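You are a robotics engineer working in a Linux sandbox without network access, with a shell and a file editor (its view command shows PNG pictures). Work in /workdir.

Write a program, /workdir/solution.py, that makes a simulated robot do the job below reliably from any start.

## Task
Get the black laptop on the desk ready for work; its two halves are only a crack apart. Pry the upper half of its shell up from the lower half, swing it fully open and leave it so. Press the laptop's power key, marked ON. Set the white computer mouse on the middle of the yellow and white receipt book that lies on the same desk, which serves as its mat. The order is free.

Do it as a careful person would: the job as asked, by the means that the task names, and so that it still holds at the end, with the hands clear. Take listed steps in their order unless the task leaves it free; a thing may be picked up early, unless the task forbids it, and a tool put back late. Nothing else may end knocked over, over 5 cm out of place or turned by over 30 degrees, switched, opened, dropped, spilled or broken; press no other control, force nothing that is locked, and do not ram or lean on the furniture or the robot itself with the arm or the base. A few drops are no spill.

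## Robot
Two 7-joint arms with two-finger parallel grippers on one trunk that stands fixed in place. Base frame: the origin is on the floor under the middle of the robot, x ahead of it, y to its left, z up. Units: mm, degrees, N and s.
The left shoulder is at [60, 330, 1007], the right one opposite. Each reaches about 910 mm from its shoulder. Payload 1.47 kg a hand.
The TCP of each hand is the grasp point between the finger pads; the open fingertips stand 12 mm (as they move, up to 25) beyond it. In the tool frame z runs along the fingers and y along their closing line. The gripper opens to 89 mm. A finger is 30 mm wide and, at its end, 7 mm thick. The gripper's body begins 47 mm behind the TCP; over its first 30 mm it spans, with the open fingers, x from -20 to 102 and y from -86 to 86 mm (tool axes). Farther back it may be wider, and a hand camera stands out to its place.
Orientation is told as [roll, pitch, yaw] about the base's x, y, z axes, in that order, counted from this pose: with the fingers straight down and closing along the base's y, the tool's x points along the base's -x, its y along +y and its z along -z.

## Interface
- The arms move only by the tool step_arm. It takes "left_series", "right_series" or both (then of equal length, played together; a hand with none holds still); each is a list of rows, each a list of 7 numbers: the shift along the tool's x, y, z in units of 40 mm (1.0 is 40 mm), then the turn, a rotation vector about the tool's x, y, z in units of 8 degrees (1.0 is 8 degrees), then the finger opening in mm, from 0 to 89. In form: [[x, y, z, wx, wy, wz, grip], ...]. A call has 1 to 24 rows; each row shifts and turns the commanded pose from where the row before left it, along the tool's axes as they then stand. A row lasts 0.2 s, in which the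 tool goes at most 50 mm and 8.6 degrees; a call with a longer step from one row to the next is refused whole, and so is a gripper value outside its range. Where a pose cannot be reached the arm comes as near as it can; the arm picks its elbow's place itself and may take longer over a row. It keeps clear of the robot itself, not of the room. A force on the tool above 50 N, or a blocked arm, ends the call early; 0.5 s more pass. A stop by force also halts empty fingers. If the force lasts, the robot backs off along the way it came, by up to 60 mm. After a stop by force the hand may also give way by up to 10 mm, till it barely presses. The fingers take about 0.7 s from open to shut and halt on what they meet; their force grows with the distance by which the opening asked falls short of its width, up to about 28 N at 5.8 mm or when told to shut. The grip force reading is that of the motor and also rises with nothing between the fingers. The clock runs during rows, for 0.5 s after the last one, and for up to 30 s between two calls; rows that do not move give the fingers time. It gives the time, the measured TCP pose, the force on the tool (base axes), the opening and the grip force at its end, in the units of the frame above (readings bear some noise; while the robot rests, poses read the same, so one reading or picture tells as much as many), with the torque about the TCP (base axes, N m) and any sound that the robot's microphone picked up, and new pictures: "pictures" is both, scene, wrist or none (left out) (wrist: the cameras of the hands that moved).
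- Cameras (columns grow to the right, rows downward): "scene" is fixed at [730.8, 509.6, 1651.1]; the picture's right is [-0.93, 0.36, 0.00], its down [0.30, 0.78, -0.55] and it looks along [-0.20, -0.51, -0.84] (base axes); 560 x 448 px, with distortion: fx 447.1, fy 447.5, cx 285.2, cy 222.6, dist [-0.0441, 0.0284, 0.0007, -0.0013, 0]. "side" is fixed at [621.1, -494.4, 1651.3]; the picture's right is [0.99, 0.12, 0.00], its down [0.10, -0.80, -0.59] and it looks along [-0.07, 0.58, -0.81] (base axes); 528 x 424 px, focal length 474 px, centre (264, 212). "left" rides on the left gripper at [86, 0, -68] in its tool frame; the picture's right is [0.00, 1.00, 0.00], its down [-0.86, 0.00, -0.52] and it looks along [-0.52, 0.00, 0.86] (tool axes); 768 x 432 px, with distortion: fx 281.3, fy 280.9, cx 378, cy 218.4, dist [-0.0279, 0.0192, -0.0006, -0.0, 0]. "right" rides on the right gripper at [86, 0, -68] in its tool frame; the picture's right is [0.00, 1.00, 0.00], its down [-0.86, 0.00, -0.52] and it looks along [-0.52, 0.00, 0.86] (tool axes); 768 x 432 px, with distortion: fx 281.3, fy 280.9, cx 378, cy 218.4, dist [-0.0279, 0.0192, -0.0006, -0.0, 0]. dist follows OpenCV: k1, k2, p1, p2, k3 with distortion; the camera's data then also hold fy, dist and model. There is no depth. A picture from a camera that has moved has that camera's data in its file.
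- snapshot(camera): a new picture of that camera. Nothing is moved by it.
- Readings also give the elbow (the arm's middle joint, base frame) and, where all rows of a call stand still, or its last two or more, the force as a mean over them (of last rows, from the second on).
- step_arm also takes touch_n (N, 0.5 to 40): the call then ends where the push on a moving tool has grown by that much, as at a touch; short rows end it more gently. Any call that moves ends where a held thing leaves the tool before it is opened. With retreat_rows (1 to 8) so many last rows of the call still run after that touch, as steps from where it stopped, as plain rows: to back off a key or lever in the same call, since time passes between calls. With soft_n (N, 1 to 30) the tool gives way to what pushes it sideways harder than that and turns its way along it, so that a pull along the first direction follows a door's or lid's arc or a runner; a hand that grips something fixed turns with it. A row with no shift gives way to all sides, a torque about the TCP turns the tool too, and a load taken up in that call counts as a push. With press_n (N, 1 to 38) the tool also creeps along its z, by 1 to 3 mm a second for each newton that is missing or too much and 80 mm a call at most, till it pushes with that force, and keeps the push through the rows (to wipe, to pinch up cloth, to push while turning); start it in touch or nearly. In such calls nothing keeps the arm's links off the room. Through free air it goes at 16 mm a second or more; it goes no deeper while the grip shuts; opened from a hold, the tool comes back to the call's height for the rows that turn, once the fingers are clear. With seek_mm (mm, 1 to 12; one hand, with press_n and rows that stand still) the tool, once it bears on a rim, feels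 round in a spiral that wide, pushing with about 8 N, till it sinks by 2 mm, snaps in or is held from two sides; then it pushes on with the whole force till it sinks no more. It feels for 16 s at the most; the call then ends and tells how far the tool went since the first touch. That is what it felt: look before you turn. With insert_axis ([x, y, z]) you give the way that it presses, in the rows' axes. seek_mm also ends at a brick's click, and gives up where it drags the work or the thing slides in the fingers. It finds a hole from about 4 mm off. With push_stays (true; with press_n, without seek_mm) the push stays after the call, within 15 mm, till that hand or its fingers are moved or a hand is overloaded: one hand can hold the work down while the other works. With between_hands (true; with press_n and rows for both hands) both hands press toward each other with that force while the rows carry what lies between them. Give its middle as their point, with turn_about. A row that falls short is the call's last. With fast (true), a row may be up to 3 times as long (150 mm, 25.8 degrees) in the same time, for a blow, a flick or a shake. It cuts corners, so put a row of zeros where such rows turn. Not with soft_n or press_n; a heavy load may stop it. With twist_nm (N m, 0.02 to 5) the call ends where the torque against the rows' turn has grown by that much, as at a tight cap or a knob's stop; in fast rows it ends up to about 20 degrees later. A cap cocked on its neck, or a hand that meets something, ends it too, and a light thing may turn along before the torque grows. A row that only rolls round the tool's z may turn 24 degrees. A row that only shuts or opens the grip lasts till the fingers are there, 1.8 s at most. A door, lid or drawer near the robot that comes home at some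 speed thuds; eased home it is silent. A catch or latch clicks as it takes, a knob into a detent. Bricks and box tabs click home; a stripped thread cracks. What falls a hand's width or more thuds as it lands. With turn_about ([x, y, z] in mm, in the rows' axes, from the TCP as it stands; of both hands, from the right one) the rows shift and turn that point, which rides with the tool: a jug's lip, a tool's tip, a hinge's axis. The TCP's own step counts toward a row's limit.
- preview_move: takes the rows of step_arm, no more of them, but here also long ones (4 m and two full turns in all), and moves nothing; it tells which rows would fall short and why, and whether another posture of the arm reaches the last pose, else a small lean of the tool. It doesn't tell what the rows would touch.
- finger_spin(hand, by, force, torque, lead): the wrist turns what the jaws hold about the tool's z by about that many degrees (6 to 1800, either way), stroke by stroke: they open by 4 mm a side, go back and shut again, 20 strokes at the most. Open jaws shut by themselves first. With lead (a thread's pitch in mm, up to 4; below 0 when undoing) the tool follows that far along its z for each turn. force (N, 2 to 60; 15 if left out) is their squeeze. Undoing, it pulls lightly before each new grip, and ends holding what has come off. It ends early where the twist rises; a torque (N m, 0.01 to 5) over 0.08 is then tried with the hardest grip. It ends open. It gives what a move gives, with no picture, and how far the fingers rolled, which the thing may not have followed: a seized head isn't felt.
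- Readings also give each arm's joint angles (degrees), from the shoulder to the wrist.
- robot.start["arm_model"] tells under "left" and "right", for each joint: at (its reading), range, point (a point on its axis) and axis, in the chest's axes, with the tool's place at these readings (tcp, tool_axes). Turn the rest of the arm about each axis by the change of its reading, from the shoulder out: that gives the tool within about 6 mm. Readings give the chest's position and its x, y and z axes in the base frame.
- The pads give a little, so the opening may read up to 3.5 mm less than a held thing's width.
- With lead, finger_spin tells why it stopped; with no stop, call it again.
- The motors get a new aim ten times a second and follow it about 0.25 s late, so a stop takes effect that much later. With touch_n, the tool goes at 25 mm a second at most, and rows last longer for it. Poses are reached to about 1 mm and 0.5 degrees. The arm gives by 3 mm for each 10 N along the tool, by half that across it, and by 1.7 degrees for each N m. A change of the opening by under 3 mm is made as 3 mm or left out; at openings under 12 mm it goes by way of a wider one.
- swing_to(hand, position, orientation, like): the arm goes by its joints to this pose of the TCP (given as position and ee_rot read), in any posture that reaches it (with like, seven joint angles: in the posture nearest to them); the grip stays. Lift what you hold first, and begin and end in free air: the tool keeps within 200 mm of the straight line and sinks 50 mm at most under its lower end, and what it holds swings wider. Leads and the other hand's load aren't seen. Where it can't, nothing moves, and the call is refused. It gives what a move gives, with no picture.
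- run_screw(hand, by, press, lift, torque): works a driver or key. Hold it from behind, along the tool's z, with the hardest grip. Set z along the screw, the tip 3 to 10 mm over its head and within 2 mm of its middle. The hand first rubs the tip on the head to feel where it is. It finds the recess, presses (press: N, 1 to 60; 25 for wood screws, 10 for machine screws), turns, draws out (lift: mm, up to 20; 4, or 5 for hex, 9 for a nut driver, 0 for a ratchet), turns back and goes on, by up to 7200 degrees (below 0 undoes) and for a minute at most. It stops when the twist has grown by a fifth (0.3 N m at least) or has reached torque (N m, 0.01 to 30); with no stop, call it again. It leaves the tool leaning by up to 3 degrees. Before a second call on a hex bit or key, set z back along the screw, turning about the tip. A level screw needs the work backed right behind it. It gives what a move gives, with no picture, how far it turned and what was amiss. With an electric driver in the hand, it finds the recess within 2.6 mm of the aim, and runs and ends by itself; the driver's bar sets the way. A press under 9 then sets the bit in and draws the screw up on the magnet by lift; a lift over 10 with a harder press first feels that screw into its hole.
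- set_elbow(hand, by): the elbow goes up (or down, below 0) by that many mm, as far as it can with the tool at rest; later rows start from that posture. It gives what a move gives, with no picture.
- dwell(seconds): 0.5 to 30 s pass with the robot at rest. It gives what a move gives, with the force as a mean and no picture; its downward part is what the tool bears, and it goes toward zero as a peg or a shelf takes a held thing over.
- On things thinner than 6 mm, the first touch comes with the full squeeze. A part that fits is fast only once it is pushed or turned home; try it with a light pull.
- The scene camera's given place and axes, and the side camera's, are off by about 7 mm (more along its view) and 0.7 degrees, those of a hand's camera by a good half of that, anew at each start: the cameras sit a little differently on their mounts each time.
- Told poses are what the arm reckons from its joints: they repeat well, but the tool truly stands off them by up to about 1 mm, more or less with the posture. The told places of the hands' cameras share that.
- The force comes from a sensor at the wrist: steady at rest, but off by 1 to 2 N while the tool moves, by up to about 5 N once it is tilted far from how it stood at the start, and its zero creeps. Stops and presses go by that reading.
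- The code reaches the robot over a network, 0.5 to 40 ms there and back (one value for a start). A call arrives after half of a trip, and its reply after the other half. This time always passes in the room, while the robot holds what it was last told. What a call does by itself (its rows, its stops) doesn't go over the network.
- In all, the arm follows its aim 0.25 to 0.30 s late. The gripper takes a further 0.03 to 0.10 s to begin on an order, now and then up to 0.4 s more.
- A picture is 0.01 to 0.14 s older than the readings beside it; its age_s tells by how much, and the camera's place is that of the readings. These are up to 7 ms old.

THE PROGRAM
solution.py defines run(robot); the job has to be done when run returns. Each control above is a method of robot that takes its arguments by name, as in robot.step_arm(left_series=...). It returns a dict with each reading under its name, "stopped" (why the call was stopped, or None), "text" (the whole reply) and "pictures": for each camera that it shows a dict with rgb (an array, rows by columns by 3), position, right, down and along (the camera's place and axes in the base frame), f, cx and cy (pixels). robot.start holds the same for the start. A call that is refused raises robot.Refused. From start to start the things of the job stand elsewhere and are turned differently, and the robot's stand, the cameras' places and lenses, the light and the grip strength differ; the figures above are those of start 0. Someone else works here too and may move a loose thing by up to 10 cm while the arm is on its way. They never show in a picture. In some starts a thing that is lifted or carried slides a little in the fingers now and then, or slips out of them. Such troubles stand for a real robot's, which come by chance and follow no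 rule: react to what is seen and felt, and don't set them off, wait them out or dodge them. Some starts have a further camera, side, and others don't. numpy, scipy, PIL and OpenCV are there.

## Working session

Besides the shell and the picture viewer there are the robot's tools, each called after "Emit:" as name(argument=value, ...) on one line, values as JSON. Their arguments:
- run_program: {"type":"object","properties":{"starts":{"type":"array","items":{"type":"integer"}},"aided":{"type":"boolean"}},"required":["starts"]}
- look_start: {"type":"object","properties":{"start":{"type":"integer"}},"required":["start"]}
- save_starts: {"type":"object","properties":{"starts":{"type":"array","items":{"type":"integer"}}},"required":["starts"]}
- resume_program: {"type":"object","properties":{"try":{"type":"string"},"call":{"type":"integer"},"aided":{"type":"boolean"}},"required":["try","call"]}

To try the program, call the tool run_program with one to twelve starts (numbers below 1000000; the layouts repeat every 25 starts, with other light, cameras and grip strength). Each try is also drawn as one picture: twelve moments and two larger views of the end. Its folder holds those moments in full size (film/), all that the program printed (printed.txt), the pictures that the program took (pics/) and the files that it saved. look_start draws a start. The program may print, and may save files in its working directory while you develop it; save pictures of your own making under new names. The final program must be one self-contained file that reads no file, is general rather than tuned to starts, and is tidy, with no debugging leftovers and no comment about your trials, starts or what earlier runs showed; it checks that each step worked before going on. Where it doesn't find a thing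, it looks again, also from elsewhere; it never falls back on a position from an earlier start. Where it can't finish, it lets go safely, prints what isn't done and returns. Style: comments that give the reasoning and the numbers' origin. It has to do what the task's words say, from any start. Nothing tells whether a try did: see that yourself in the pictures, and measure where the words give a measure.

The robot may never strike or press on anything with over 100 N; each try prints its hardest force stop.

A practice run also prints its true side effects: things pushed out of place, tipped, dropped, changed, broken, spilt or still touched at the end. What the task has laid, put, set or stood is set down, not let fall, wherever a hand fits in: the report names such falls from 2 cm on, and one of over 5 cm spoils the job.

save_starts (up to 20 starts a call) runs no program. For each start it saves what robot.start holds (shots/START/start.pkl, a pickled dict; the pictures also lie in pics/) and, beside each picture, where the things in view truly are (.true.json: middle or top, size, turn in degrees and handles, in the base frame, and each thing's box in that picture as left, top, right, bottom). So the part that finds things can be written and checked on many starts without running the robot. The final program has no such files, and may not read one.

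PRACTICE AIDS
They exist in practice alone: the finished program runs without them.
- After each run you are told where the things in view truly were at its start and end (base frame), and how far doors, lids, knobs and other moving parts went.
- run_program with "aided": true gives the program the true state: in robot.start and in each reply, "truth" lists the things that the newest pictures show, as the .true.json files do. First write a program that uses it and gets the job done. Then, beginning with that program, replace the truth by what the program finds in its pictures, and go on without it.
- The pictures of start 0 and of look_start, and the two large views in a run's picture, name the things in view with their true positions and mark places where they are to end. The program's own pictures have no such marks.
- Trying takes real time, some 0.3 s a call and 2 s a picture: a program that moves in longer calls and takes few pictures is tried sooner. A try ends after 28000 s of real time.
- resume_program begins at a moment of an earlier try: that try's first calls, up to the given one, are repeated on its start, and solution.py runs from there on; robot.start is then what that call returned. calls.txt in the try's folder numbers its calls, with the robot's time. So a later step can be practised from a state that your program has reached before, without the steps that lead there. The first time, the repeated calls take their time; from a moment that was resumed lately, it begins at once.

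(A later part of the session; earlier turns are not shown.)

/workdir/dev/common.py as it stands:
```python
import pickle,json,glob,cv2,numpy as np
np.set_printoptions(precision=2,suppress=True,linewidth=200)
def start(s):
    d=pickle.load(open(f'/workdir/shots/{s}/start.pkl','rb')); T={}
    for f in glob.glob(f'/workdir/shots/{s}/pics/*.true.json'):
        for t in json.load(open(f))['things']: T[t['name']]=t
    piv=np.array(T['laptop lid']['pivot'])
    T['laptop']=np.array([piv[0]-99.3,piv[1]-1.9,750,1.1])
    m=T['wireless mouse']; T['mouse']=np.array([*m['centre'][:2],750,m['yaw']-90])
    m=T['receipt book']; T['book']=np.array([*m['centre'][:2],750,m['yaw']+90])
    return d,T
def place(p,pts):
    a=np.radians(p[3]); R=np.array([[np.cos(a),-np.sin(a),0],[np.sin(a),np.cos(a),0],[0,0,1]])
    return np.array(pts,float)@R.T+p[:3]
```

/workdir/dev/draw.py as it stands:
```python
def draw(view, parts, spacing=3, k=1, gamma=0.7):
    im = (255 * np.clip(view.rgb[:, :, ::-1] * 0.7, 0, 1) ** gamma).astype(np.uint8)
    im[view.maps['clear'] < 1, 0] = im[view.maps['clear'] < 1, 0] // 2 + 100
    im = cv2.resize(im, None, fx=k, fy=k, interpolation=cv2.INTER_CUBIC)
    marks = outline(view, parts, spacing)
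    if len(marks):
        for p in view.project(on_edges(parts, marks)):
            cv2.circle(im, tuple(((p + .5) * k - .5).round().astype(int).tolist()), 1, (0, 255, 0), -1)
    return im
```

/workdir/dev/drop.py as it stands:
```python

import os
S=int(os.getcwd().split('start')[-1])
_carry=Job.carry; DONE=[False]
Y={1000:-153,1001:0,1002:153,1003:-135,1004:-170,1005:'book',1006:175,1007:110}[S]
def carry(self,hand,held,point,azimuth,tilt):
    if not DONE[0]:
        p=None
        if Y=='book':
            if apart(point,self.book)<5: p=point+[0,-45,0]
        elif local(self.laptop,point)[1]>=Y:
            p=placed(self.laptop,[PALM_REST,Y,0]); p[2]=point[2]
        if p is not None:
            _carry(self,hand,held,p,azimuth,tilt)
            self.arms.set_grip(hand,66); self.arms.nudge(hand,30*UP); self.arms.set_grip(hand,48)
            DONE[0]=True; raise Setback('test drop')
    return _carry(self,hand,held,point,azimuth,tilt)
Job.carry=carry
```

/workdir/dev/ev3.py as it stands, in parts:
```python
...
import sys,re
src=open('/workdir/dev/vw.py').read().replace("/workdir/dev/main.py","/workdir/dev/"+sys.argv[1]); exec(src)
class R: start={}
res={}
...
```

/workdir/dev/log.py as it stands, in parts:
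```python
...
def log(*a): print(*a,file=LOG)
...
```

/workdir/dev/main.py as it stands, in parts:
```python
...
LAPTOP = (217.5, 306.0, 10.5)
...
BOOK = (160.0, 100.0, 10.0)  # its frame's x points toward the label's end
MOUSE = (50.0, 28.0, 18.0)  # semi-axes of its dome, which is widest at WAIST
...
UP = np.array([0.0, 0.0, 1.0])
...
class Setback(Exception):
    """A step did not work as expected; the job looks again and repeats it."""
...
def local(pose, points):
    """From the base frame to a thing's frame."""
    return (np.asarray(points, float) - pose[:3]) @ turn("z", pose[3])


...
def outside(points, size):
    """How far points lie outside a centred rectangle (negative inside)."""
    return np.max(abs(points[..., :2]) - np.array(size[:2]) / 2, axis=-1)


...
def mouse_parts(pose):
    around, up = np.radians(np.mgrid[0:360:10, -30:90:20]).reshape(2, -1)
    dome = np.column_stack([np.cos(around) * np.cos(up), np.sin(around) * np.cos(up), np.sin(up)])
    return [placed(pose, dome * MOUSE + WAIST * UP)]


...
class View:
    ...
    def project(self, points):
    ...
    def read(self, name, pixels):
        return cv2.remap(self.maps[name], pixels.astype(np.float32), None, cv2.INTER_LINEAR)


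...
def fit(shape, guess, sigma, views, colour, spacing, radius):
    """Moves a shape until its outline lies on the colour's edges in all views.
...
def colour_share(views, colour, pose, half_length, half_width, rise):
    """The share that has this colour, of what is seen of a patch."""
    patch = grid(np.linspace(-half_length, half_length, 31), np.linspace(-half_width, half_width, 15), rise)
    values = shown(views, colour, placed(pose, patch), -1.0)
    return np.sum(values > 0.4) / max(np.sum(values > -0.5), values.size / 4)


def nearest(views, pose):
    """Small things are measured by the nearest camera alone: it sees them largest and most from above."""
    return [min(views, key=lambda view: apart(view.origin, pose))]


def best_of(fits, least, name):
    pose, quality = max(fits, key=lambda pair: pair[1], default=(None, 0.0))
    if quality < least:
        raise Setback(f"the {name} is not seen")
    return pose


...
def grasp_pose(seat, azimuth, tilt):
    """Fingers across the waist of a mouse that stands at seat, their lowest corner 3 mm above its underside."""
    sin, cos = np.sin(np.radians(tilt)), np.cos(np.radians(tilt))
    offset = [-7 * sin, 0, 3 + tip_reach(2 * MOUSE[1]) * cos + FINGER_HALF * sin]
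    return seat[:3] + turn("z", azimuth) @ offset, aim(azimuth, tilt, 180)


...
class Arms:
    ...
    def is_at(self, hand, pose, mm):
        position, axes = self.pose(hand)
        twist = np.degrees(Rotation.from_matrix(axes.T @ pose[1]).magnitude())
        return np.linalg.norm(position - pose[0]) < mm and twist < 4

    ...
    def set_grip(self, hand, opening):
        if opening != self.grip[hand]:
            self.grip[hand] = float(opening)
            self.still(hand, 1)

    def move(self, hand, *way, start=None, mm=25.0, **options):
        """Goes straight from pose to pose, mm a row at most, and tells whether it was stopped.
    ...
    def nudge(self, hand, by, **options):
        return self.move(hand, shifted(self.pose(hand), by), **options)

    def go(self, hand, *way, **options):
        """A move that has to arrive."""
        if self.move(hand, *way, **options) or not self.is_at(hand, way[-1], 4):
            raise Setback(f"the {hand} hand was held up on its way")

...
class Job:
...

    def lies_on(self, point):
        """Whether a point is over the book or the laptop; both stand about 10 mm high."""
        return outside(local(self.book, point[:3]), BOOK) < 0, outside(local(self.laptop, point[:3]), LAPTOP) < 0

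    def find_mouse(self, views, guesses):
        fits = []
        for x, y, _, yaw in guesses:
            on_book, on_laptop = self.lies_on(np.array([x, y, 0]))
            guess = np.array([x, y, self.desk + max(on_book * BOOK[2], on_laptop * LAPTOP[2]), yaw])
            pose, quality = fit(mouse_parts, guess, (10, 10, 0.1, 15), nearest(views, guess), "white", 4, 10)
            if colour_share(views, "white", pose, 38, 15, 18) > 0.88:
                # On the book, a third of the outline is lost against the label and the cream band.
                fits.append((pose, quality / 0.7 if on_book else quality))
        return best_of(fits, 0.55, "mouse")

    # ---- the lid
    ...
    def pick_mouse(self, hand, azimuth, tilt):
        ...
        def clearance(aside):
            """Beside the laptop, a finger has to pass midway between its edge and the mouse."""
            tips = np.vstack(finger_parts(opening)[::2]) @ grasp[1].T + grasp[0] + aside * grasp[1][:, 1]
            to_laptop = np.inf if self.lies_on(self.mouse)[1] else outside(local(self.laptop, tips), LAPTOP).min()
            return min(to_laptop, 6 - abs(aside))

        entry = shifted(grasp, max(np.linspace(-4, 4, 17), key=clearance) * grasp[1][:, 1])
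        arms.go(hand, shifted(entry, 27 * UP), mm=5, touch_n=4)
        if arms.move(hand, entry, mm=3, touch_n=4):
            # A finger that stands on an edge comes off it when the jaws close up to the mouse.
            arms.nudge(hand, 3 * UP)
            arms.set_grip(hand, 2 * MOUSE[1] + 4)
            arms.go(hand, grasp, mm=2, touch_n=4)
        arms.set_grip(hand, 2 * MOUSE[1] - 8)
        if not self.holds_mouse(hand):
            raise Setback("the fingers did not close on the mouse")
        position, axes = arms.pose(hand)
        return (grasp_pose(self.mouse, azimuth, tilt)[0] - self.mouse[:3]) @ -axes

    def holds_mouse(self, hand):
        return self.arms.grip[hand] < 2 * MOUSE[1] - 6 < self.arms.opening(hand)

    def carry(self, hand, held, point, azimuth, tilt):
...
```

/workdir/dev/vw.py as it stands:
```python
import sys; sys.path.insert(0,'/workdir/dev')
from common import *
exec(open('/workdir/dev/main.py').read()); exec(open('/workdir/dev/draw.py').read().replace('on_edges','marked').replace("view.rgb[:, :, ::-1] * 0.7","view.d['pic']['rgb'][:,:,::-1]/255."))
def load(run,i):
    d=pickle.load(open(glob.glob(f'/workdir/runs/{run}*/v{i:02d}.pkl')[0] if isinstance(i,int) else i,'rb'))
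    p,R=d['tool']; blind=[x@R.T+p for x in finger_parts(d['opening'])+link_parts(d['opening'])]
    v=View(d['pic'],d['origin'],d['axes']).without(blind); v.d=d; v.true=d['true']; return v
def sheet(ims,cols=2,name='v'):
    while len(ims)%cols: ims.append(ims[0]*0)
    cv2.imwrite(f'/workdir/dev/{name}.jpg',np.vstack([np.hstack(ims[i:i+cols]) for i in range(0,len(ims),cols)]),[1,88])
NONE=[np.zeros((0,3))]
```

```bash
cd /workdir && for s in 1000 1004 1006 1002; do echo "=== $s"; awk '/SETBACK test drop/{f=1} f' runs/017_start$s/log.txt | grep -v "swing\|letters\|laptop\| book " | cut -c1-175 | head -34; done
```

```text
=== 1000
SETBACK test drop
       143.1 step_ r  [ 645.8 -170.6  836.7] F [ 0.  -0.1 -0.2] op 69.7 q [-28  36  49 129  28 -21 -54]  
       144.9 step_ r  [ 602.3 -194.5  886.3] F [ 0.2 -0.2 -0.1] op 69.7 q [-48  24  65 140  26 -16 -49]  
       145.7 step_ r  [ 600.5 -194.2  910.6] F [-0.1 -0.1  0. ] op 69.7 q [-54  19  72 140  26 -12 -47]  
       148.9 step_ r  [ 470.3 -289.7 1019.9] F [-0.1 -0.2  0.2] op 88.4 q [ 10 -39  -5 169   1  -3  -5]  
v14 mouse [ 648.  -176.9  761.1   29.4] err [-5.   0.1  4.1  0.4] q [0.88, 0.74, 0.72, 0.71, 0.68]
       158.6 step_ r  [ 554.6 -207.1  926. ] F [ 0.  -0.2  0.3] op 67.7 q [ 92 -18 -81 150   2 -10 -27]  
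       160.5 step_ r  [ 597.7 -205.   853.6] F [ 0.1 -0.1  0.1] op 67.7 q [ 135  -28 -124  142    7  -20  -37]  
v15 mouse [ 650.9 -175.2  750.6   30.9] err [-2.1  1.8 -6.4  1.9] q [0.65]
       163.2 step_ r  [ 627.1 -189.1  813.1] F [-0.2 -0.2  0.2] op 67.7 q [ 148  -37 -134  134    9  -22  -42]  
v16 mouse [ 651.3 -175.1  750.6   30.8] err [-1.7  1.9 -6.4  1.8] q [0.62]
       165.9 step_ r {'touch_n': 4} [ 645.2 -173.8  806.2] F [-0.3 -0.1  0. ] op 67.7 q [ 153  -40 -137  129   11  -22  -43]  
       168.6 step_ r {'touch_n': 4} [ 645.7 -174.4  783.4] F [-0.3 -0.4  0.7] op 67.7 q [ 154  -44 -138  128   10  -24  -44] stopped in row 10 (right hand): TOUCH now  
       169.4 step_ r  [ 645.7 -174.4  786.7] F [ 0.  -0.3  0.2] op 67.7 q [ 154  -43 -138  128   10  -24  -44]  
       170.4 step_ r  [ 645.7 -174.5  786.6] F [ 0.2 -0.4  0.1] op 59.5 q [ 154  -43 -138  128   10  -24  -44]  
       171.7 step_ r {'touch_n': 4} [ 644.9 -174.5  784.7] F [-0.4  0.   1. ] op 59.5 q [ 153  -44 -138  128   10  -24  -44] stopped in row 4 (right hand): TOUCH now l 
SETBACK the right hand was held up on its way
       172.7 step_ r  [ 645.  -174.5  784.8] F [0.  0.  0.2] op 69.7 q [ 154  -43 -138  128   10  -24  -44]  
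       174.5 step_ r  [ 602.3 -200.3  834.5] F [-0.1  0.   0.2] op 69.7 q [ 139  -32 -127  140    7  -21  -40]  
       175.9 step_ r  [ 600.4 -200.5  910.6] F [-0.3  0.1  0.1] op 69.7 q [ 121  -21 -108  141    7   -9  -34]  
       180.6 step_ r  [ 530.4 -149.8 1010. ] F [ 0.2 -0.4  0.1] op 88.7 q [-24 -22  45 152 -10  -6  28]  
v18 mouse [ 648.5 -172.5  761.1   27.3] err [-3.5  2.5  3.1 -1.7] q [1.0, 0.85, 0.85, 0.77, 0.75]
       192.4 step_ r  [ 553.9 -201.4  925.5] F [-0.1 -0.2  0.3] op 67.7 q [ 92 -14 -84 150 -16 -11  -8]  
       194.2 step_ r  [ 596.5 -198.3  854.6] F [ 0.1 -0.3  0.4] op 67.7 q [ 144  -24 -133  142   -1  -21  -25]  
v19 mouse [ 650.1 -172.9  750.6   30.9] err [-1.9  2.1 -7.4  1.9] q [0.62]
       196.8 step_ r  [ 627.3 -186.4  813.1] F [ 0.  -0.3  0.2] op 67.7 q [ 151  -36 -139  134   -2  -22  -32]  
v20 mouse [ 650.6 -172.7  750.6   30.8] err [-1.4  2.3 -7.4  1.8] q [0.62]
       199.5 step_ r {'touch_n': 4} [ 644.  -172.4  806.2] F [-0.1 -0.2  0. ] op 67.7 q [ 156  -38 -142  130    1  -22  -32]  
       202.2 step_ r {'touch_n': 4} [ 644.5 -171.3  783.4] F [-0.1 -0.3  0.9] op 67.7 q [ 158  -42 -144  128    1  -24  -34] stopped in row 10 (right hand): TOUCH now  
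       203.0 step_ r  [ 644.4 -171.4  786.9] F [ 0.1 -0.3 -0.1] op 67.7 q [ 158  -41 -144  129    1  -24  -34]  
       204.0 step_ r  [ 644.5 -171.6  786.9] F [ 0.3 -0.7  0.4] op 59.5 q [ 158  -41 -144  129    1  -24  -34]  
       205.4 step_ r {'touch_n': 4} [ 644.4 -172.   785.1] F [-0.2 -0.3  0.6] op 59.5 q [ 158  -41 -144  128    1  -24  -34] stopped in row 4 (right hand): TOUCH now l 
SETBACK the right hand was held up on its way
       206.3 step_ r  [ 644.4 -172.   785.1] F [ 0.  -0.2  0. ] op 69.7 q [ 158  -41 -144  128    1  -24  -34]  
=== 1004
SETBACK test drop
       200.0 step_ l  [ 650.6 -184.9  832.2] F [-0.1  0.5 -0.4] op 69.9 q [45 57 -5 62 -2 37 13]  
       201.7 step_ l  [ 624.7 -168.8  895.8] F [-0.4  1.  -0.7] op 69.9 q [46 45 -5 73 -3 38 14]  
       202.7 step_ l  [ 600.6 -168.6  909.4] F [-0.3  0.9 -0.4] op 69.9 q [48 40 -6 80 -4 37 16]  
       207.7 step_ l  [ 529.7  149.5 1009.9] F [-0.1  0.7 -0.6] op 88.8 q [-23 -22  41 151 -24  -6  40]  
v23 mouse [ 663.3 -201.   749.5  -19.3] err [ -0.7  -1.   -5.5 177.7] q [0.75, 0.74, 0.74, 0.74, 0.65]
       216.5 step_ r  [ 623.7 -199.9  933.4] F [-0.4 -0.4  0.1] op 68.0 q [15 22 -3 93  1 64 31]  
       218.4 step_ r  [ 663. -202.  860.] F [ 0.2 -0.6 -0.1] op 68.0 q [14 34 -3 87  2 59 30]  
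v24 mouse [ 662.5 -198.3  749.5  -20.6] err [ -1.5   1.7  -5.5 176.4] q [0.68]
       221.4 step_ r  [ 662.1 -199.3  816.7] F [-0.1 -0.4 -0.1] op 68.0 q [15 38 -3 89  2 53 32]  
v25 mouse [ 662.3 -198.   749.5  -20.7] err [ -1.7   2.   -5.5 176.3] q [0.63]
       224.0 step_ r {'touch_n': 4} [ 660.9 -201.9  801.2] F [-0.2 -0.8  0.1] op 68.0 q [14 38 -3 91  2 51 31]  
       226.8 step_ r {'touch_n': 4} [ 661.7 -201.3  778.2] F [ 0.3 -0.5  1.1] op 68.0 q [14 41 -3 91  3 48 31] stopped in row 10 (right hand): TOUCH now  
       227.5 step_ r  [ 660.8 -201.5  780.8] F [ 0.  -0.7  0.1] op 68.0 q [14 40 -3 91  2 49 32]  
       228.5 step_ r  [ 661.2 -201.4  781.2] F [ 0.2 -0.7 -0.2] op 60.1 q [14 40 -3 91  2 49 32]  
       229.7 step_ r {'touch_n': 4} [ 661.7 -200.4  780. ] F [ 0.  -0.2  0.8] op 60.1 q [14 41 -3 91  2 49 32] stopped in row 3 (right hand): TOUCH now l 
SETBACK the right hand was held up on its way
       230.6 step_ r  [ 661.5 -200.6  779.6] F [-0.2 -0.6  0. ] op 69.9 q [14 41 -3 91  2 48 32]  
       232.4 step_ r  [ 661.3 -200.8  850.3] F [ 0.  -0.1 -0.5] op 69.9 q [14 34 -3 89  2 57 32]  
       233.9 step_ r  [ 600.  -200.1  909.7] F [ 0.2 -0.3 -0.4] op 69.9 q [ 16  19  -3 102   1  59  34]  
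       237.1 step_ r  [ 500.  -190.5  985. ] F [-0.2  0.1  0. ] op 88.8 q [-24 -25  41 163 -13 -20  29]  
v27 mouse [ 663.6 -200.8  749.5  -18.6] err [ -0.4  -0.8  -5.5 178.4] q [0.77, 0.74, 0.74, 0.72, 0.72]
       248.0 step_ r  [ 623.7 -200.5  933.8] F [-0.1  0.   0. ] op 68.0 q [16 22 -3 93  1 64 31]  
       249.9 step_ r  [ 663.4 -201.2  859.9] F [ 0.3 -0.2 -0.2] op 68.0 q [14 34 -3 87  2 59 29]  
v28 mouse [ 662.5 -198.3  749.5  -20.5] err [ -1.5   1.7  -5.5 176.5] q [0.68]
       252.2 step_ r  [ 662.1 -197.4  817.2] F [-0.1 -0.2  0.7] op 68.0 q [15 38 -3 89  2 53 32]  
v29 mouse [ 662.5 -197.9  749.5  -20.7] err [ -1.5   2.1  -5.5 176.3] q [0.56]
       254.6 step_ r {'touch_n': 4} [ 662.  -202.3  801.1] F [-0.2 -0.3  0.2] op 68.0 q [14 39 -3 90  2 51 31]  
       257.3 step_ r {'touch_n': 4} [ 661.1 -201.7  778. ] F [ 0.3 -0.7  1.5] op 68.0 q [14 41 -3 91  3 48 31] stopped in row 10 (right hand): TOUCH now  
       258.1 step_ r  [ 660.8 -201.6  781.1] F [ 0.2 -0.7 -0.1] op 68.0 q [14 40 -3 91  3 49 31]  
       259.0 step_ r  [ 660.8 -201.7  781.1] F [ 0.1 -0.6 -0.1] op 60.1 q [14 40 -3 91  3 49 31]  
       260.2 step_ r {'touch_n': 4} [ 661.5 -201.   779.9] F [-0.1 -0.7  0.4] op 60.1 q [14 41 -3 91  3 49 31] stopped in row 3 (right hand): TOUCH now l 
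SETBACK the right hand was held up on its way
       261.1 step_ r  [ 661.4 -201.   779.9] F [ 0.  -0.7 -0.1] op 69.9 q [14 41 -3 91  3 49 31]  
=== 1006
SETBACK test drop
       171.8 step_ r  [580.  153.7 837.8] F [1.3 1.7 0.1] op 70.4 q [ 41  40   3 107   8 -11  -9]  
       173.6 step_ r  [543.6 119.  887.4] F [1.4 1.4 0.1] op 70.4 q [ 40  26   4 120   8 -11  -9]  
       174.3 step_ r  [543.7 119.  909. ] F [1.3 1.5 0.2] op 70.4 q [ 41  23   3 120   9  -8  -9]  
       177.2 step_ r  [ 529.7 -150.2 1010.1] F [0.7 1.8 0.6] op 88.4 q [-23 -22  42 151 -20  -6  36]  
v19 mouse [576.5 167.9 750.3  34. ] err [  1.5  -0.1  -6.7 185. ] q [0.71, 0.69, 0.58, 0.37, 0.29]
       188.6 step_ l  [536.1 167.8 934.5] F [0.4 0.1 0. ] op 67.6 q [ 35   8 -17 113   3  59  51]  
       190.3 step_ l  [577.5 167.8 861.4] F [0.2 0.1 0.1] op 67.6 q [ 32  21 -16 108   7  52  46]  
v20 mouse [574.4 164.8 750.3  33. ] err [ -0.6  -3.2  -6.7 184. ] q [0.57]
       192.7 step_ l  [574.  164.2 818.2] F [ 0.2  0.1 -0.3] op 67.6 q [ 32  25 -15 111   9  45  45]  
v21 mouse [574.5 164.4 750.3  34.5] err [ -0.5  -3.6  -6.7 185.5] q [0.57]
       195.2 step_ l {'touch_n': 4} [573.3 167.8 801.2] F [0.2 0.2 0.2] op 67.6 q [ 31  26 -15 112  10  43  46]  
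       197.7 step_ l {'touch_n': 4} [572.  168.  778.3] F [-1.   0.6  1.9] op 67.6 q [ 30  29 -14 113  11  39  45] stopped in row 9 (left hand): TOUCH now li 
       198.5 step_ l  [571.8 168.2 781.6] F [0.2 0.  0.1] op 67.6 q [ 31  28 -14 113  10  40  45]  
       199.4 step_ l  [571.7 168.3 780.5] F [ 0.3  0.1 -0.1] op 59.6 q [ 31  28 -14 113  10  40  45]  
       200.9 step_ l {'touch_n': 4} [574.2 165.7 779.5] F [-0.4  0.5  2.4] op 60.0 q [ 31  29 -14 112  10  40  45] stopped in row 4 (left hand): TOUCH now li 
SETBACK the left hand was held up on its way
       201.8 step_ l  [572.9 165.4 778.1] F [-0.6 -0.5  1.7] op 70.0 q [ 31  29 -14 112  10  40  45]  
       203.5 step_ l  [573.1 166.5 848. ] F [ 0.5  0.1 -0.1] op 70.0 q [ 32  22 -15 110   7  49  47]  
       204.7 step_ l  [573.2 166.7 910.4] F [0.2 0.2 0.1] op 70.0 q [ 32  17 -16 106   5  58  48]  
       209.8 step_ l  [500.  190.1 984.6] F [ 0.4  0.3 -0.2] op 88.8 q [-25 -25  41 163 -15 -20  30]  
v23 mouse [573.1 164.8 750.3  25.2] err [ -0.9  -3.2  -6.7 175.2] q [0.69, 0.69, 0.68, 0.66, 0.58]
       218.3 step_ l  [533.1 165.3 934.8] F [0.4 0.  0.1] op 68.0 q [ 39   8 -21 113   4  59  42]  
       220.8 step_ l  [572.6 163.5 861.5] F [0.2 0.  0.1] op 68.0 q [ 36  21 -19 110   8  51  38]  
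v24 mouse [571.2 165.7 750.3  27.7] err [ -2.8  -2.3  -6.7 177.7] q [0.57]
       223.8 step_ l  [571.2 166.4 818. ] F [0.2 0.2 0. ] op 68.0 q [ 35  25 -18 112  11  45  38]  
v25 mouse [572.2 167.  750.3  28.9] err [ -1.8  -1.   -6.7 178.9] q [0.53]
SETBACK the mouse is not seen
       226.1 step_ l  [571.2 166.3 817. ] F [0.3 0.  0.1] op 70.8 q [ 35  25 -18 112  11  45  38]  
       227.8 step_ l  [571.8 166.8 887.5] F [0.2 0.1 0. ] op 70.8 q [ 36  18 -20 108   7  55  40]  
       228.6 step_ l  [571.1 166.4 909.6] F [0.2 0.  0. ] op 70.8 q [ 36  17 -20 107   6  58  41]  
       232.9 step_ l  [ 469.8  290.2 1020.1] F [ 0.6  0.3 -0.1] op 88.8 q [ 10 -39  -7 169  -5  -2  -1]  
v27 mouse [572.8 168.2 750.3  30.8] err [ -1.2   0.2  -6.7 180.8] q [0.63, 0.63, 0.58, 0.54, 0.46]
       241.2 step_ l  [533.  168.2 934.3] F [0.2 0.3 0.1] op 68.0 q [ 36   8 -18 113   3  59  48]  
=== 1002
SETBACK test drop
       188.1 step_ l  [582.1 139.8 834. ] F [-0.3  0.8  0. ] op 69.9 q [ 28  17  -8 131   2   8   2]  
       189.9 step_ l  [553.6 147.7 897.8] F [-0.5  0.8 -0.3] op 69.9 q [ 31   4 -11 135  -3  17   7]  
       190.6 step_ l  [553.1 148.3 909.9] F [-0.7  1.  -0.2] op 69.9 q [ 31   2 -10 135  -4  19   7]  
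       194.4 step_ l  [ 469.7  290.2 1020. ] F [-0.9  1.5  0.7] op 88.7 q [ 10 -39  -7 169  -5  -3   0]  
v20 mouse [583.4 142.8 760.6 -11.1] err [ -0.6  -0.2   0.6 179.9] q [0.91, 0.77, 0.68, 0.42, 0.37]
       203.1 step_ l  [543.8 142.8 944.4] F [0.3 0.4 0. ] op 67.9 q [ 20  10   1 108   0  62  10]  
       204.8 step_ l  [583.4 142.3 871.9] F [0.1 0.1 0.1] op 67.9 q [ 21  22  -2 104   1  54   8]  
v21 mouse [580.7 140.8 750.1  -8.5] err [ -3.3  -2.2  -9.9 182.5] q [0.49]
SETBACK the mouse is not seen
       207.2 step_ l  [582.9 142.2 871.7] F [ 0.   0.2 -0.1] op 70.8 q [ 21  22  -2 104   1  54   8]  
       208.9 step_ l  [582.7 142.3 941.8] F [ 0.2  0.1 -0.2] op 70.8 q [21 18 -2 99  0 64  8]  
       209.6 step_ l  [583.  142.1 941.8] F [ 0.2  0.3 -0.1] op 70.8 q [21 18 -2 99  0 64  8]  
       215.4 step_ l  [ 529.4  150.  1009.9] F [-0.8  1.6  0.8] op 88.7 q [-24 -22  43 151 -21  -6  38]  
v23 mouse [583.2 141.8 760.6  -9.6] err [ -0.8  -1.2   0.6 181.4] q [0.82, 0.74, 0.74, 0.71, 0.44]
       224.7 step_ l  [543.7 141.8 944. ] F [ 0.1  0.1 -0.5] op 67.9 q [ 23  10  -2 108   0  62  11]  
       226.5 step_ l  [583.2 142.4 871.6] F [ 0.5  0.1 -0.3] op 67.9 q [ 22  22  -2 104   0  54  10]  
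v24 mouse [580.9 140.8 750.1  -7.7] err [ -3.1  -2.2  -9.9 183.3] q [0.54]
SETBACK the mouse is not seen
       228.8 step_ l  [582.9 142.1 871.6] F [ 0.3  0.1 -0.2] op 70.8 q [ 22  22  -2 104   0  54  10]  
       230.5 step_ l  [582.6 142.3 942. ] F [ 0.   0.  -0.5] op 70.8 q [22 17 -2 99  0 64 10]  
       231.3 step_ l  [582.7 142.2 941.7] F [ 0.  -0.1 -0.3] op 70.8 q [22 18 -2 99  0 64 10]  
       236.5 step_ l  [500.  189.9 984.6] F [-1.   1.6  0.8] op 88.7 q [-23 -25  41 163 -10 -20  26]  
v26 mouse [583.5 140.8 750.1 -13.7] err [ -0.5  -2.2  -9.9 177.3] q [0.77, 0.74, 0.71, 0.62, 0.33]
       245.2 step_ l  [543.  140.8 933.8] F [ 0.1  0.1 -0.4] op 67.9 q [ 20  11   1 109   0  60   8]  
       246.9 step_ l  [584.4 141.  861.5] F [0.1 0.1 0.1] op 67.9 q [ 19  23   1 105   0  52   6]  
v27 mouse [580.8 140.8 750.1  -8.1] err [ -3.2  -2.2  -9.9 182.9] q [0.49]
SETBACK the mouse is not seen
       249.3 step_ l  [584.1 140.9 861.4] F [ 0.3  0.  -0.2] op 70.8 q [ 19  23   1 105   0  52   6]  
       251.0 step_ l  [584.  140.7 932.1] F [ 0.3  0.1 -0.5] op 70.8 q [19 18  1 99  0 62  6]  
       251.7 step_ l  [584.  140.8 931.9] F [ 0.1  0.1 -0.2] op 70.8 q [19 18  1 99  0 62  6]  
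       255.9 step_ l  [ 470.   290.4 1020.6] F [-0.9  1.5  0.7] op 88.7 q [ 10 -39  -7 169  -6  -3   1]  
v29 mouse [583.8 142.5 760.6 -10.5] err [ -0.2  -0.5   0.6 180.5] q [0.85, 0.69, 0.69, 0.68, 0.4]
       263.7 step_ l  [544.  142.3 944.4] F [ 0.1  0.2 -0.1] op 67.9 q [ 19  10   2 108   0  62  11]  
```

```bash
cd /workdir && python - <<'E'
exec(open('dev/vw.py').read())
import re
ims=[]
for s in (1000,1004,1006,1002):
    L=open(f'/workdir/runs/017_start{s}/log.txt').read().split('SETBACK test drop')[1].split('\n')
    ids=[int(l[1:3]) for l in L if re.match(r'v\d+ mouse',l)]
    i0=ids[0]
    sel=[i0-1 if s in(1000,1004) else i0, ids[2] if s!=1002 else ids[1]]
    for i in sel:
        v=load(f'017_start{s}',i); im=draw(v,mouse_parts(v.true['mouse']))
        c=v.project(v.true['mouse'][None,:3])[0].astype(int); x0=int(np.clip(c[0]-192,0,384)); y0=int(np.clip(c[1]-120,0,432-240))
        ims.append(cv2.resize(im[y0:y0+240,x0:x0+384],None,fx=1.6,fy=1.6))
sheet(ims)
E
```

```text
(no output)
```

View /workdir/dev/v.jpg

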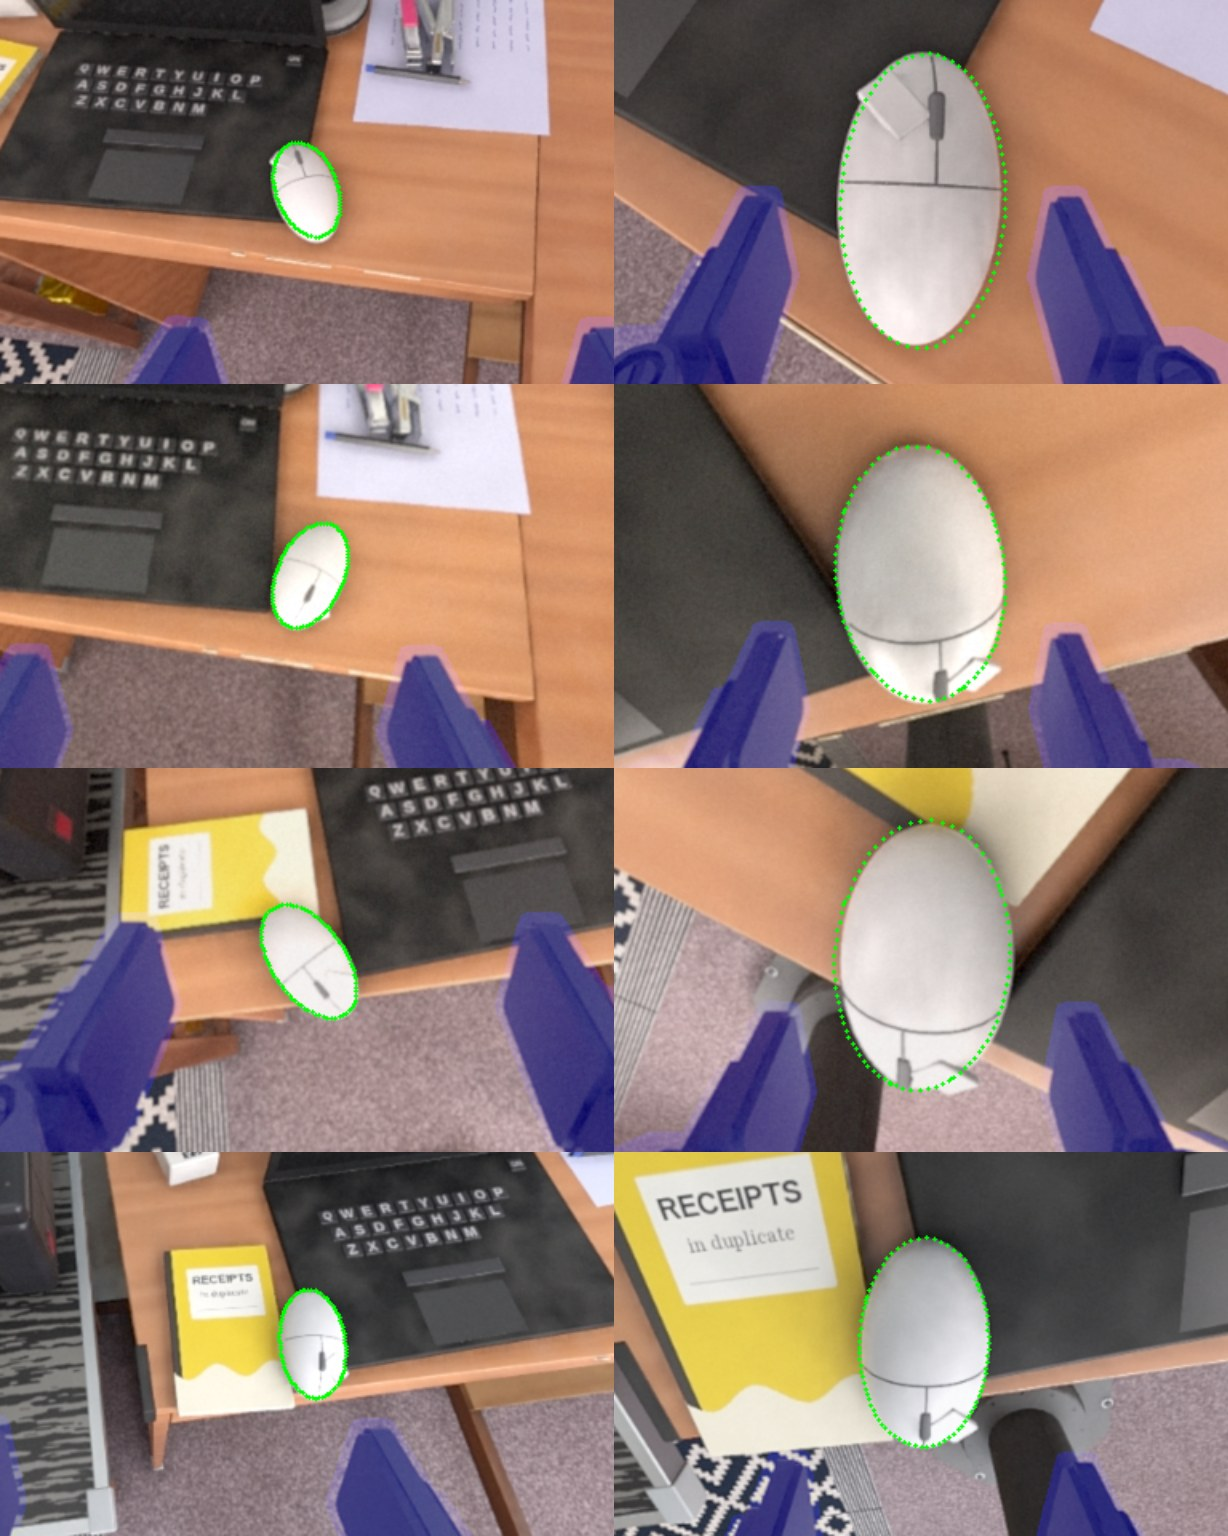

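```bash
cd /workdir && cp dev/main.py dev/main_016.py && python - <<'E'
s=open('dev/main.py').read()
def rep(old,new):
    global s
    assert s.count(old)==1,old
    s=s.replace(old,new)
rep('''    def lies_on(self, point):
        """Whether a point is over the book or the laptop; both stand about 10 mm high."""
        return outside(local(self.book, point[:3]), BOOK) < 0, outside(local(self.laptop, point[:3]), LAPTOP) < 0

    def find_mouse(self, views, guesses):
        fits = []
        for x, y, _, yaw in guesses:
            on_book, on_laptop = self.lies_on(np.array([x, y, 0]))
            guess = np.array([x, y, self.desk + max(on_book * BOOK[2], on_laptop * LAPTOP[2]), yaw])
            pose, quality = fit(mouse_parts, guess, (10, 10, 0.1, 15), nearest(views, guess), "white", 4, 10)
            if colour_share(views, "white", pose, 38, 15, 18) > 0.88:
                # On the book, a third of the outline is lost against the label and the cream band.
                fits.append((pose, quality / 0.7 if on_book else quality))
        return best_of(fits, 0.55, "mouse")
''','''    def overlap(self, mouse):
        """The shares of a mouse that are over the book and over the laptop."""
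        points = mouse_parts(mouse)[0]
        return [np.mean(outside(local(pose, points), size) < 0) for pose, size in ((self.book, BOOK), (self.laptop, LAPTOP))]

    def find_mouse(self, views, guesses):
        fits = []
        for guess in guesses:
            on_book, on_laptop = self.overlap(guess)
            # Book and laptop are equally high. Propped on an edge of them, the mouse's height shows only in its size.
            raised = on_book + on_laptop
            guess = np.array([*guess[:2], self.desk + BOOK[2] * min(3 * raised, 1), guess[3]])
            sigma = (10, 10, 3 if 0 < raised < 0.8 else 0.1, 15)
            pose, quality = fit(mouse_parts, guess, sigma, nearest(views, guess), "white", 4, 10)
            if colour_share(views, "white", pose, 38, 15, 18) > 0.88:
                # On the book, a third of the outline is lost against the label and the cream band.
                fits.append((pose, quality / (1 - 0.3 * on_book)))
        return best_of(fits, 0.5, "mouse")
''')
rep('''            to_laptop = np.inf if self.lies_on(self.mouse)[1] else outside(local(self.laptop, tips), LAPTOP).min()
            return min(to_laptop, 6 - abs(aside))
''','''            to_laptop = outside(local(self.laptop, tips), LAPTOP).min()
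            return min(max(to_laptop, -3) - abs(aside) / 100, 6 - abs(aside))
''')
rep('''            arms.nudge(hand, 3 * UP)
            arms.set_grip(hand, 2 * MOUSE[1] + 4)
            arms.go(hand, grasp, mm=2, touch_n=4)
        arms.set_grip(hand, 2 * MOUSE[1] - 8)
        if not self.holds_mouse(hand):
            raise Setback("the fingers did not close on the mouse")
        position, axes = arms.pose(hand)
        return (grasp_pose(self.mouse, azimuth, tilt)[0] - self.mouse[:3]) @ -axes
''','''            arms.nudge(hand, 3 * UP)
            arms.set_grip(hand, 2 * MOUSE[1] + 4)
            if arms.move(hand, grasp, mm=2, touch_n=4):
                arms.nudge(hand, 1.5 * UP)  # if it stays on the edge, it can still reach the waist from there
            if not arms.is_at(hand, grasp, 12):
                raise Setback("a finger came down on something")
        arms.set_grip(hand, 2 * MOUSE[1] - 8)
        if not self.holds_mouse(hand):
            raise Setback("the fingers did not close on the mouse")
        position, axes = arms.pose(hand)
        return (self.mouse[:3] - position) @ axes * [1, 0, 1]  # the jaws have centred it
''')
open('dev/main.py','w').write(s)
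E
sed -i 's/J.find_mouse(\[v\],\[T\[.mouse.\]+\[2,-2,0,2\]\]); add(.mouse close.,n,p,T\[.mouse.\],q(),colour_share(\[v\],.white.,T\[.mouse.\],38,15,18)\*-1)/J.find_mouse([v],[T["mouse"]+[2,-2,0,2]]); add("mouse close",n,p,T["mouse"],q(),-1); ZE.append((n,round(T["mouse"][2]-750),None if p is None else round(float(p[2]-T["mouse"][2]),1),round(float(q()),2)))/; s/^res={}/res={}; ZE=[]/' dev/ev3.py && echo 'print([z for z in ZE if z[1]>1 or z[2] is None or abs(z[2])>0.5])' >> dev/ev3.py && time python dev/ev3.py main.py '017_*' '016_*'
```

```text
laptop shut 10 med 1.0 yaw max 0.6 worst [('017_start1005:1', 2.0), ('017_start1004:1', 1.9), ('016_start24:1', 1.6)] lowq [('017_start1001:1', 0.76), ('017_start1000:1', 0.84)] rival 0.58 margin 0.33
laptop close 10 med 2.0 yaw max 0.3 worst [('017_start1004:3', 3.4), ('017_start1000:3', 3.3), ('017_start1006:3', 3.3)] lowq [('017_start1005:3', 0.74), ('016_start24:3', 0.75)] rival 0.69 margin 0.13
laptop open 73 med 1.6 yaw max 0.5 worst [('016_start24:13', 3.4), ('016_start24:5', 3.3), ('017_start1005:26', 3.1)] lowq [('016_start24:18', 0.62), ('016_start24:26', 0.64)] rival 0.74 margin 0.09
book survey 63 med 2.3 yaw max 0.8 worst [('017_start1004:12', 5.3), ('017_start1004:43', 5.0), ('017_start1004:17', 5.0)] lowq [('017_start1002:32', 0.85), ('017_start1002:23', 0.86)] rival 0.49 margin 0.50
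mouse survey 32 med 2.4 yaw max 2.7 worst [('017_start1006:12', 4.3), ('017_start1000:8', 4.1), ('017_start1003:22', 4.1)] lowq [('017_start1002:8', 0.66), ('016_start24:18', 0.74)] rival 0.47 margin 0.31
mouse close 100 med 1.6 yaw max 3.4 worst [('017_start1005:9', 3.0), ('017_start1006:10', 2.7), ('017_start1006:9', 2.7)] lowq [('017_start1004:41', 0.59), ('017_start1004:25', 0.63)] rival -1.00 margin 1.59
book carry 8 med 1.4 yaw max 0.6 worst [('017_start1005:24', 3.1), ('016_start24:24', 2.3), ('017_start1001:30', 1.9)] lowq [('016_start23:19', 0.81), ('016_start22:20', 0.88)] rival 0.16 margin 0.65
mouse survey on book 31 med 2.5 yaw max 6.1 worst [('017_start1000:14', 6.6), ('017_start1000:26', 5.6), ('017_start1000:22', 4.6)] lowq [('017_start1006:27', 0.66), ('017_start1006:39', 0.67)] rival 0.70 margin 0.15
[('017_start1000:15', 7, 2.1, 0.97), ('017_start1000:16', 7, -0.7, 0.98), ('017_start1000:19', 8, 1.2, 0.98), ('017_start1000:20', 8, -1.5, 0.98), ('017_start1000:23', 8, 1.7, 0.98), ('017_start1000:24', 8, -0.8, 0.98), ('017_start1000:27', 9, 0.7, 0.98), ('017_start1000:28', 9, -1.5, 0.98), ('017_start1000:31', 9, -0.1, 0.95), ('017_start1000:32', 9, -1.5, 0.93), ('017_start1000:38', 9, 1.4, 0.98), ('017_start1000:39', 9, 1.7, 0.96), ('017_start1001:25', 9, 0.9, 1.0), ('017_start1001:26', 9, 0.8, 0.97), ('017_start1002:21', 10, -0.6, 0.76), ('017_start1002:24', 10, -0.1, 0.77), ('017_start1002:27', 10, -1.8, 0.69), ('017_start1002:30', 10, -0.2, 0.74), ('017_start1002:33', 10, -1.5, 0.74), ('017_start1002:36', 10, -0.5, 0.73), ('017_start1002:39', 10, -0.2, 0.74), ('017_start1002:40', 10, -1.4, 0.64), ('017_start1003:29', 9, -1.7, 0.97), ('017_start1003:30', 9, -1.6, 0.97), ('017_start1004:24', 5, -5.0, 0.72), ('017_start1004:25', 5, -5.0, 0.63), ('017_start1004:28',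 5, -5.0, 0.74), ('017_start1004:29', 5, -5.0, 0.65), ('017_start1004:32', 5, -5.0, 0.74), ('017_start1004:33', 5, -5.0, 0.65), ('017_start1004:36', 5, -5.0, 0.77), ('017_start1004:37', 5, -5.0, 0.63), ('017_start1004:40', 5, -5.0, 0.75), ('017_start1004:41', 5, -5.0, 0.59), ('017_start1004:44', 5, -5.0, 0.71), ('017_start1004:45', 5, -5.0, 0.68), ('017_start1005:22', 10, 0.0, 1.32), ('017_start1005:23', 10, 0.0, 1.16), ('017_start1006:20', 7, -1.1, 0.92), ('017_start1006:21', 7, -1.1, 0.91), ('017_start1006:24', 7, -1.6, 0.89), ('017_start1006:25', 7, -1.4, 0.92), ('017_start1006:28', 7, -1.4, 0.94), ('017_start1006:29', 7, -1.6, 0.95), ('017_start1006:32', 7, -1.0, 0.88), ('017_start1006:33', 7, -1.2, 0.9), ('017_start1006:36', 7, -2.0, 0.91), ('017_start1006:37', 7, -1.7, 0.95), ('017_start1006:40', 6, -0.9, 0.89), ('017_start1006:41', 6, -0.6, 0.91), ('017_start1006:44', 6, -0.8, 0.85), ('017_start1006:45', 6, -1.2, 0.92)]
real	1m44.033s
user	1m42.912s
sys	0m0.180s
```

```bash
cd /workdir && python - <<'E'
s=open('dev/main.py').read()
def rep(old,new):
    global s
    assert s.count(old)==1,old
    s=s.replace(old,new)
rep('''        """The shares of a mouse that are over the book and over the laptop."""
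        points = mouse_parts(mouse)[0]
        return [np.mean(outside(local(pose, points), size) < 0) for pose, size in ((self.book, BOOK), (self.laptop, LAPTOP))]
''','''        """The shares of a mouse that are over the book and over the laptop, with 8 mm for the error of a guess."""
        points = mouse_parts(mouse)[0]
        return [np.mean(outside(local(pose, points), size) < 8)
                for pose, size in ((self.book, BOOK), (self.laptop, LAPTOP))]
''')
rep('min(3 * raised, 1)','min(2 * raised, 1)')
rep('0 < raised < 0.8','0 < raised < 0.9')
rep('return best_of(fits, 0.5, "mouse")','return best_of(fits, 0.55, "mouse")')
open('dev/main.py','w').write(s)
E
cat >> dev/ev3.py <<'E'
for k in ('mouse survey','mouse survey on book'): print(k,[(x[3],round(float(x[2]),2),round(float(x[4]),2)) for x in res[k] if x[4]>0.45])
E
(python dev/ev3.py main.py '017_*' > /tmp/a.txt &  python dev/ev3.py main.py '01[3-6]_*' > /tmp/b.txt; wait); cat /tmp/a.txt /tmp/b.txt | grep -v "^laptop\|^book"
```

```text
mouse survey 25 med 2.6 yaw max 1.5 worst [('017_start1006:12', 4.3), ('017_start1000:8', 4.1), ('017_start1003:22', 4.1)] lowq [('017_start1002:8', 0.66), ('017_start1002:13', 0.82)] rival 0.47 margin 0.31
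mouse close 86 med 1.4 yaw max 2.6 worst [('017_start1005:9', 3.0), ('017_start1006:10', 2.7), ('017_start1006:9', 2.7)] lowq [('017_start1002:40', 0.67), ('017_start1006:14', 0.69)] rival -1.00 margin 1.67
mouse survey on book 28 med 2.5 yaw max 5.6 worst [('017_start1000:14', 6.4), ('017_start1000:26', 5.6), ('017_start1000:22', 4.6)] lowq [('017_start1001:24', 0.71), ('017_start1006:39', 0.73)] rival 0.70 margin 0.15
[('017_start1000:15', 7, 2.0, 0.97), ('017_start1000:16', 7, -0.7, 0.98), ('017_start1000:19', 8, 1.3, 0.98), ('017_start1000:20', 8, -1.5, 0.98), ('017_start1000:23', 8, 1.7, 0.98), ('017_start1000:24', 8, -0.8, 0.98), ('017_start1000:27', 9, 0.7, 0.98), ('017_start1000:28', 9, -1.5, 0.98), ('017_start1000:31', 9, -0.1, 0.95), ('017_start1000:32', 9, -1.5, 0.93), ('017_start1000:38', 9, 1.4, 0.98), ('017_start1000:39', 9, 1.7, 0.96), ('017_start1001:25', 9, 0.9, 1.0), ('017_start1001:26', 9, 0.8, 0.97), ('017_start1002:21', 10, -0.6, 0.79), ('017_start1002:24', 10, -0.1, 0.81), ('017_start1002:27', 10, -1.8, 0.72), ('017_start1002:30', 10, -0.2, 0.77), ('017_start1002:33', 10, -1.5, 0.77), ('017_start1002:36', 10, -0.5, 0.76), ('017_start1002:39', 10, -0.2, 0.77), ('017_start1002:40', 10, -1.4, 0.67), ('017_start1003:29', 9, -1.7, 0.97), ('017_start1003:30', 9, -1.6, 0.97), ('017_start1004:24', 5, -0.9, 0.94), ('017_start1004:25', 5, -0.8, 0.88), ('017_start1004:28', 5, -0.6, 0.92), ('017_start1004:29', 5, -0.6, 0.91), ('017_start1004:32', 5, -1.0, 0.91), ('017_start1004:33', 5, -0.7, 0.91), ('017_start1004:36', 5, -0.9, 0.94), ('017_start1004:37', 5, -0.5, 0.9), ('017_start1004:40', 5, -0.6, 0.94), ('017_start1004:41', 5, -0.5, 0.91), ('017_start1004:44', 5, -0.7, 0.92), ('017_start1004:45', 5, -0.7, 0.93), ('017_start1005:22', 10, 0.0, 1.32), ('017_start1005:23',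 10, 0.0, 1.16), ('017_start1006:20', 7, -0.9, 0.96), ('017_start1006:21', 7, -1.1, 0.93), ('017_start1006:24', 7, -1.4, 0.94), ('017_start1006:25', 7, -1.4, 0.96), ('017_start1006:28', 7, -1.3, 0.97), ('017_start1006:29', 7, -1.5, 0.97), ('017_start1006:32', 7, -0.8, 0.9), ('017_start1006:33', 7, -1.2, 0.93), ('017_start1006:36', 7, -1.8, 0.94), ('017_start1006:37', 7, -1.6, 0.94), ('017_start1006:40', 6, -0.9, 0.92), ('017_start1006:41', 6, -0.6, 0.94), ('017_start1006:44', 6, -0.6, 0.87), ('017_start1006:45', 6, -1.2, 0.91)]
mouse survey [('017_start1003:17', 0.94, 0.47), ('017_start1004:8', 1.0, 0.46)]
mouse survey on book [('017_start1000:45', 1.01, 0.55), ('017_start1001:32', 0.86, 0.55), ('017_start1003:36', 0.84, 0.68), ('017_start1005:21', 1.03, 0.49), ('017_start1005:26', 0.97, 0.7)]
mouse survey 61 med 1.4 yaw max 4.8 worst [('015_start16:12', 3.4), ('015_start16:8', 3.3), ('015_start17:13', 3.1)] lowq [('013_start2:8', 0.68), ('014_start12:17', 0.72)] rival 0.47 margin 0.26
mouse close 116 med 0.8 yaw max 3.1 worst [('013_start6:10', inf), ('015_start20:14', 2.6), ('015_start18:10', 2.3)] lowq [('013_start6:10', 0.0), ('015_start17:15', 0.75)] rival -1.00 margin 1.00
mouse survey on book 22 med 1.8 yaw max 12.4 worst [('013_start2:22', 6.0), ('016_start24:26', 3.7), ('015_start16:20', 3.5)] lowq [('013_start2:22', 0.68), ('014_start9:32', 0.81)] rival 0.69 margin 0.18
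[('013_start6:10', 0, None, 0.0), ('014_start9:28', 10, -0.0, 0.81), ('014_start9:29', 10, -0.0, 0.92)]
mouse survey [('013_start5:8', 0.91, 0.47), ('014_start5:8', 0.85, 0.46), ('015_start12:18', 0.9, 0.46), ('015_start16:12', 1.0, 0.47), ('016_start22:13', 1.0, 0.46)]
mouse survey on book [('013_start1:21', 0.92, 0.55), ('013_start3:26', 0.95, 0.66), ('013_start4:27', 0.92, 0.49), ('013_start5:35', 0.87, 0.69), ('014_start10:22', 0.9, 0.56), ('014_start13:21', 0.9, 0.64), ('014_start5:22', 0.89, 0.63), ('014_start8:22', 1.08, 0.55), ('014_start9:27', 1.01, 0.64), ('014_start9:32', 0.81, 0.59), ('015_start12:26', 1.03, 0.57), ('015_start16:20', 0.87, 0.46), ('015_start17:21', 0.99, 0.55), ('015_start19:25', 1.03, 0.59), ('015_start20:21', 0.9, 0.59), ('016_start22:22', 0.99, 0.51), ('016_start23:21', 0.84, 0.63), ('016_start24:26', 0.95, 0.59)]
```

```bash
cd /workdir && sed -i "s/^Y={.*/Y={1000:-153,1002:153,1004:-170,1006:175,1008:-160,1009:-180,1010:165,1011:185,1013:-145,1014:140}[S]/" dev/drop.py && cat dev/main.py dev/log.py dev/drop.py > solution.py
```

```text
(no output)
```

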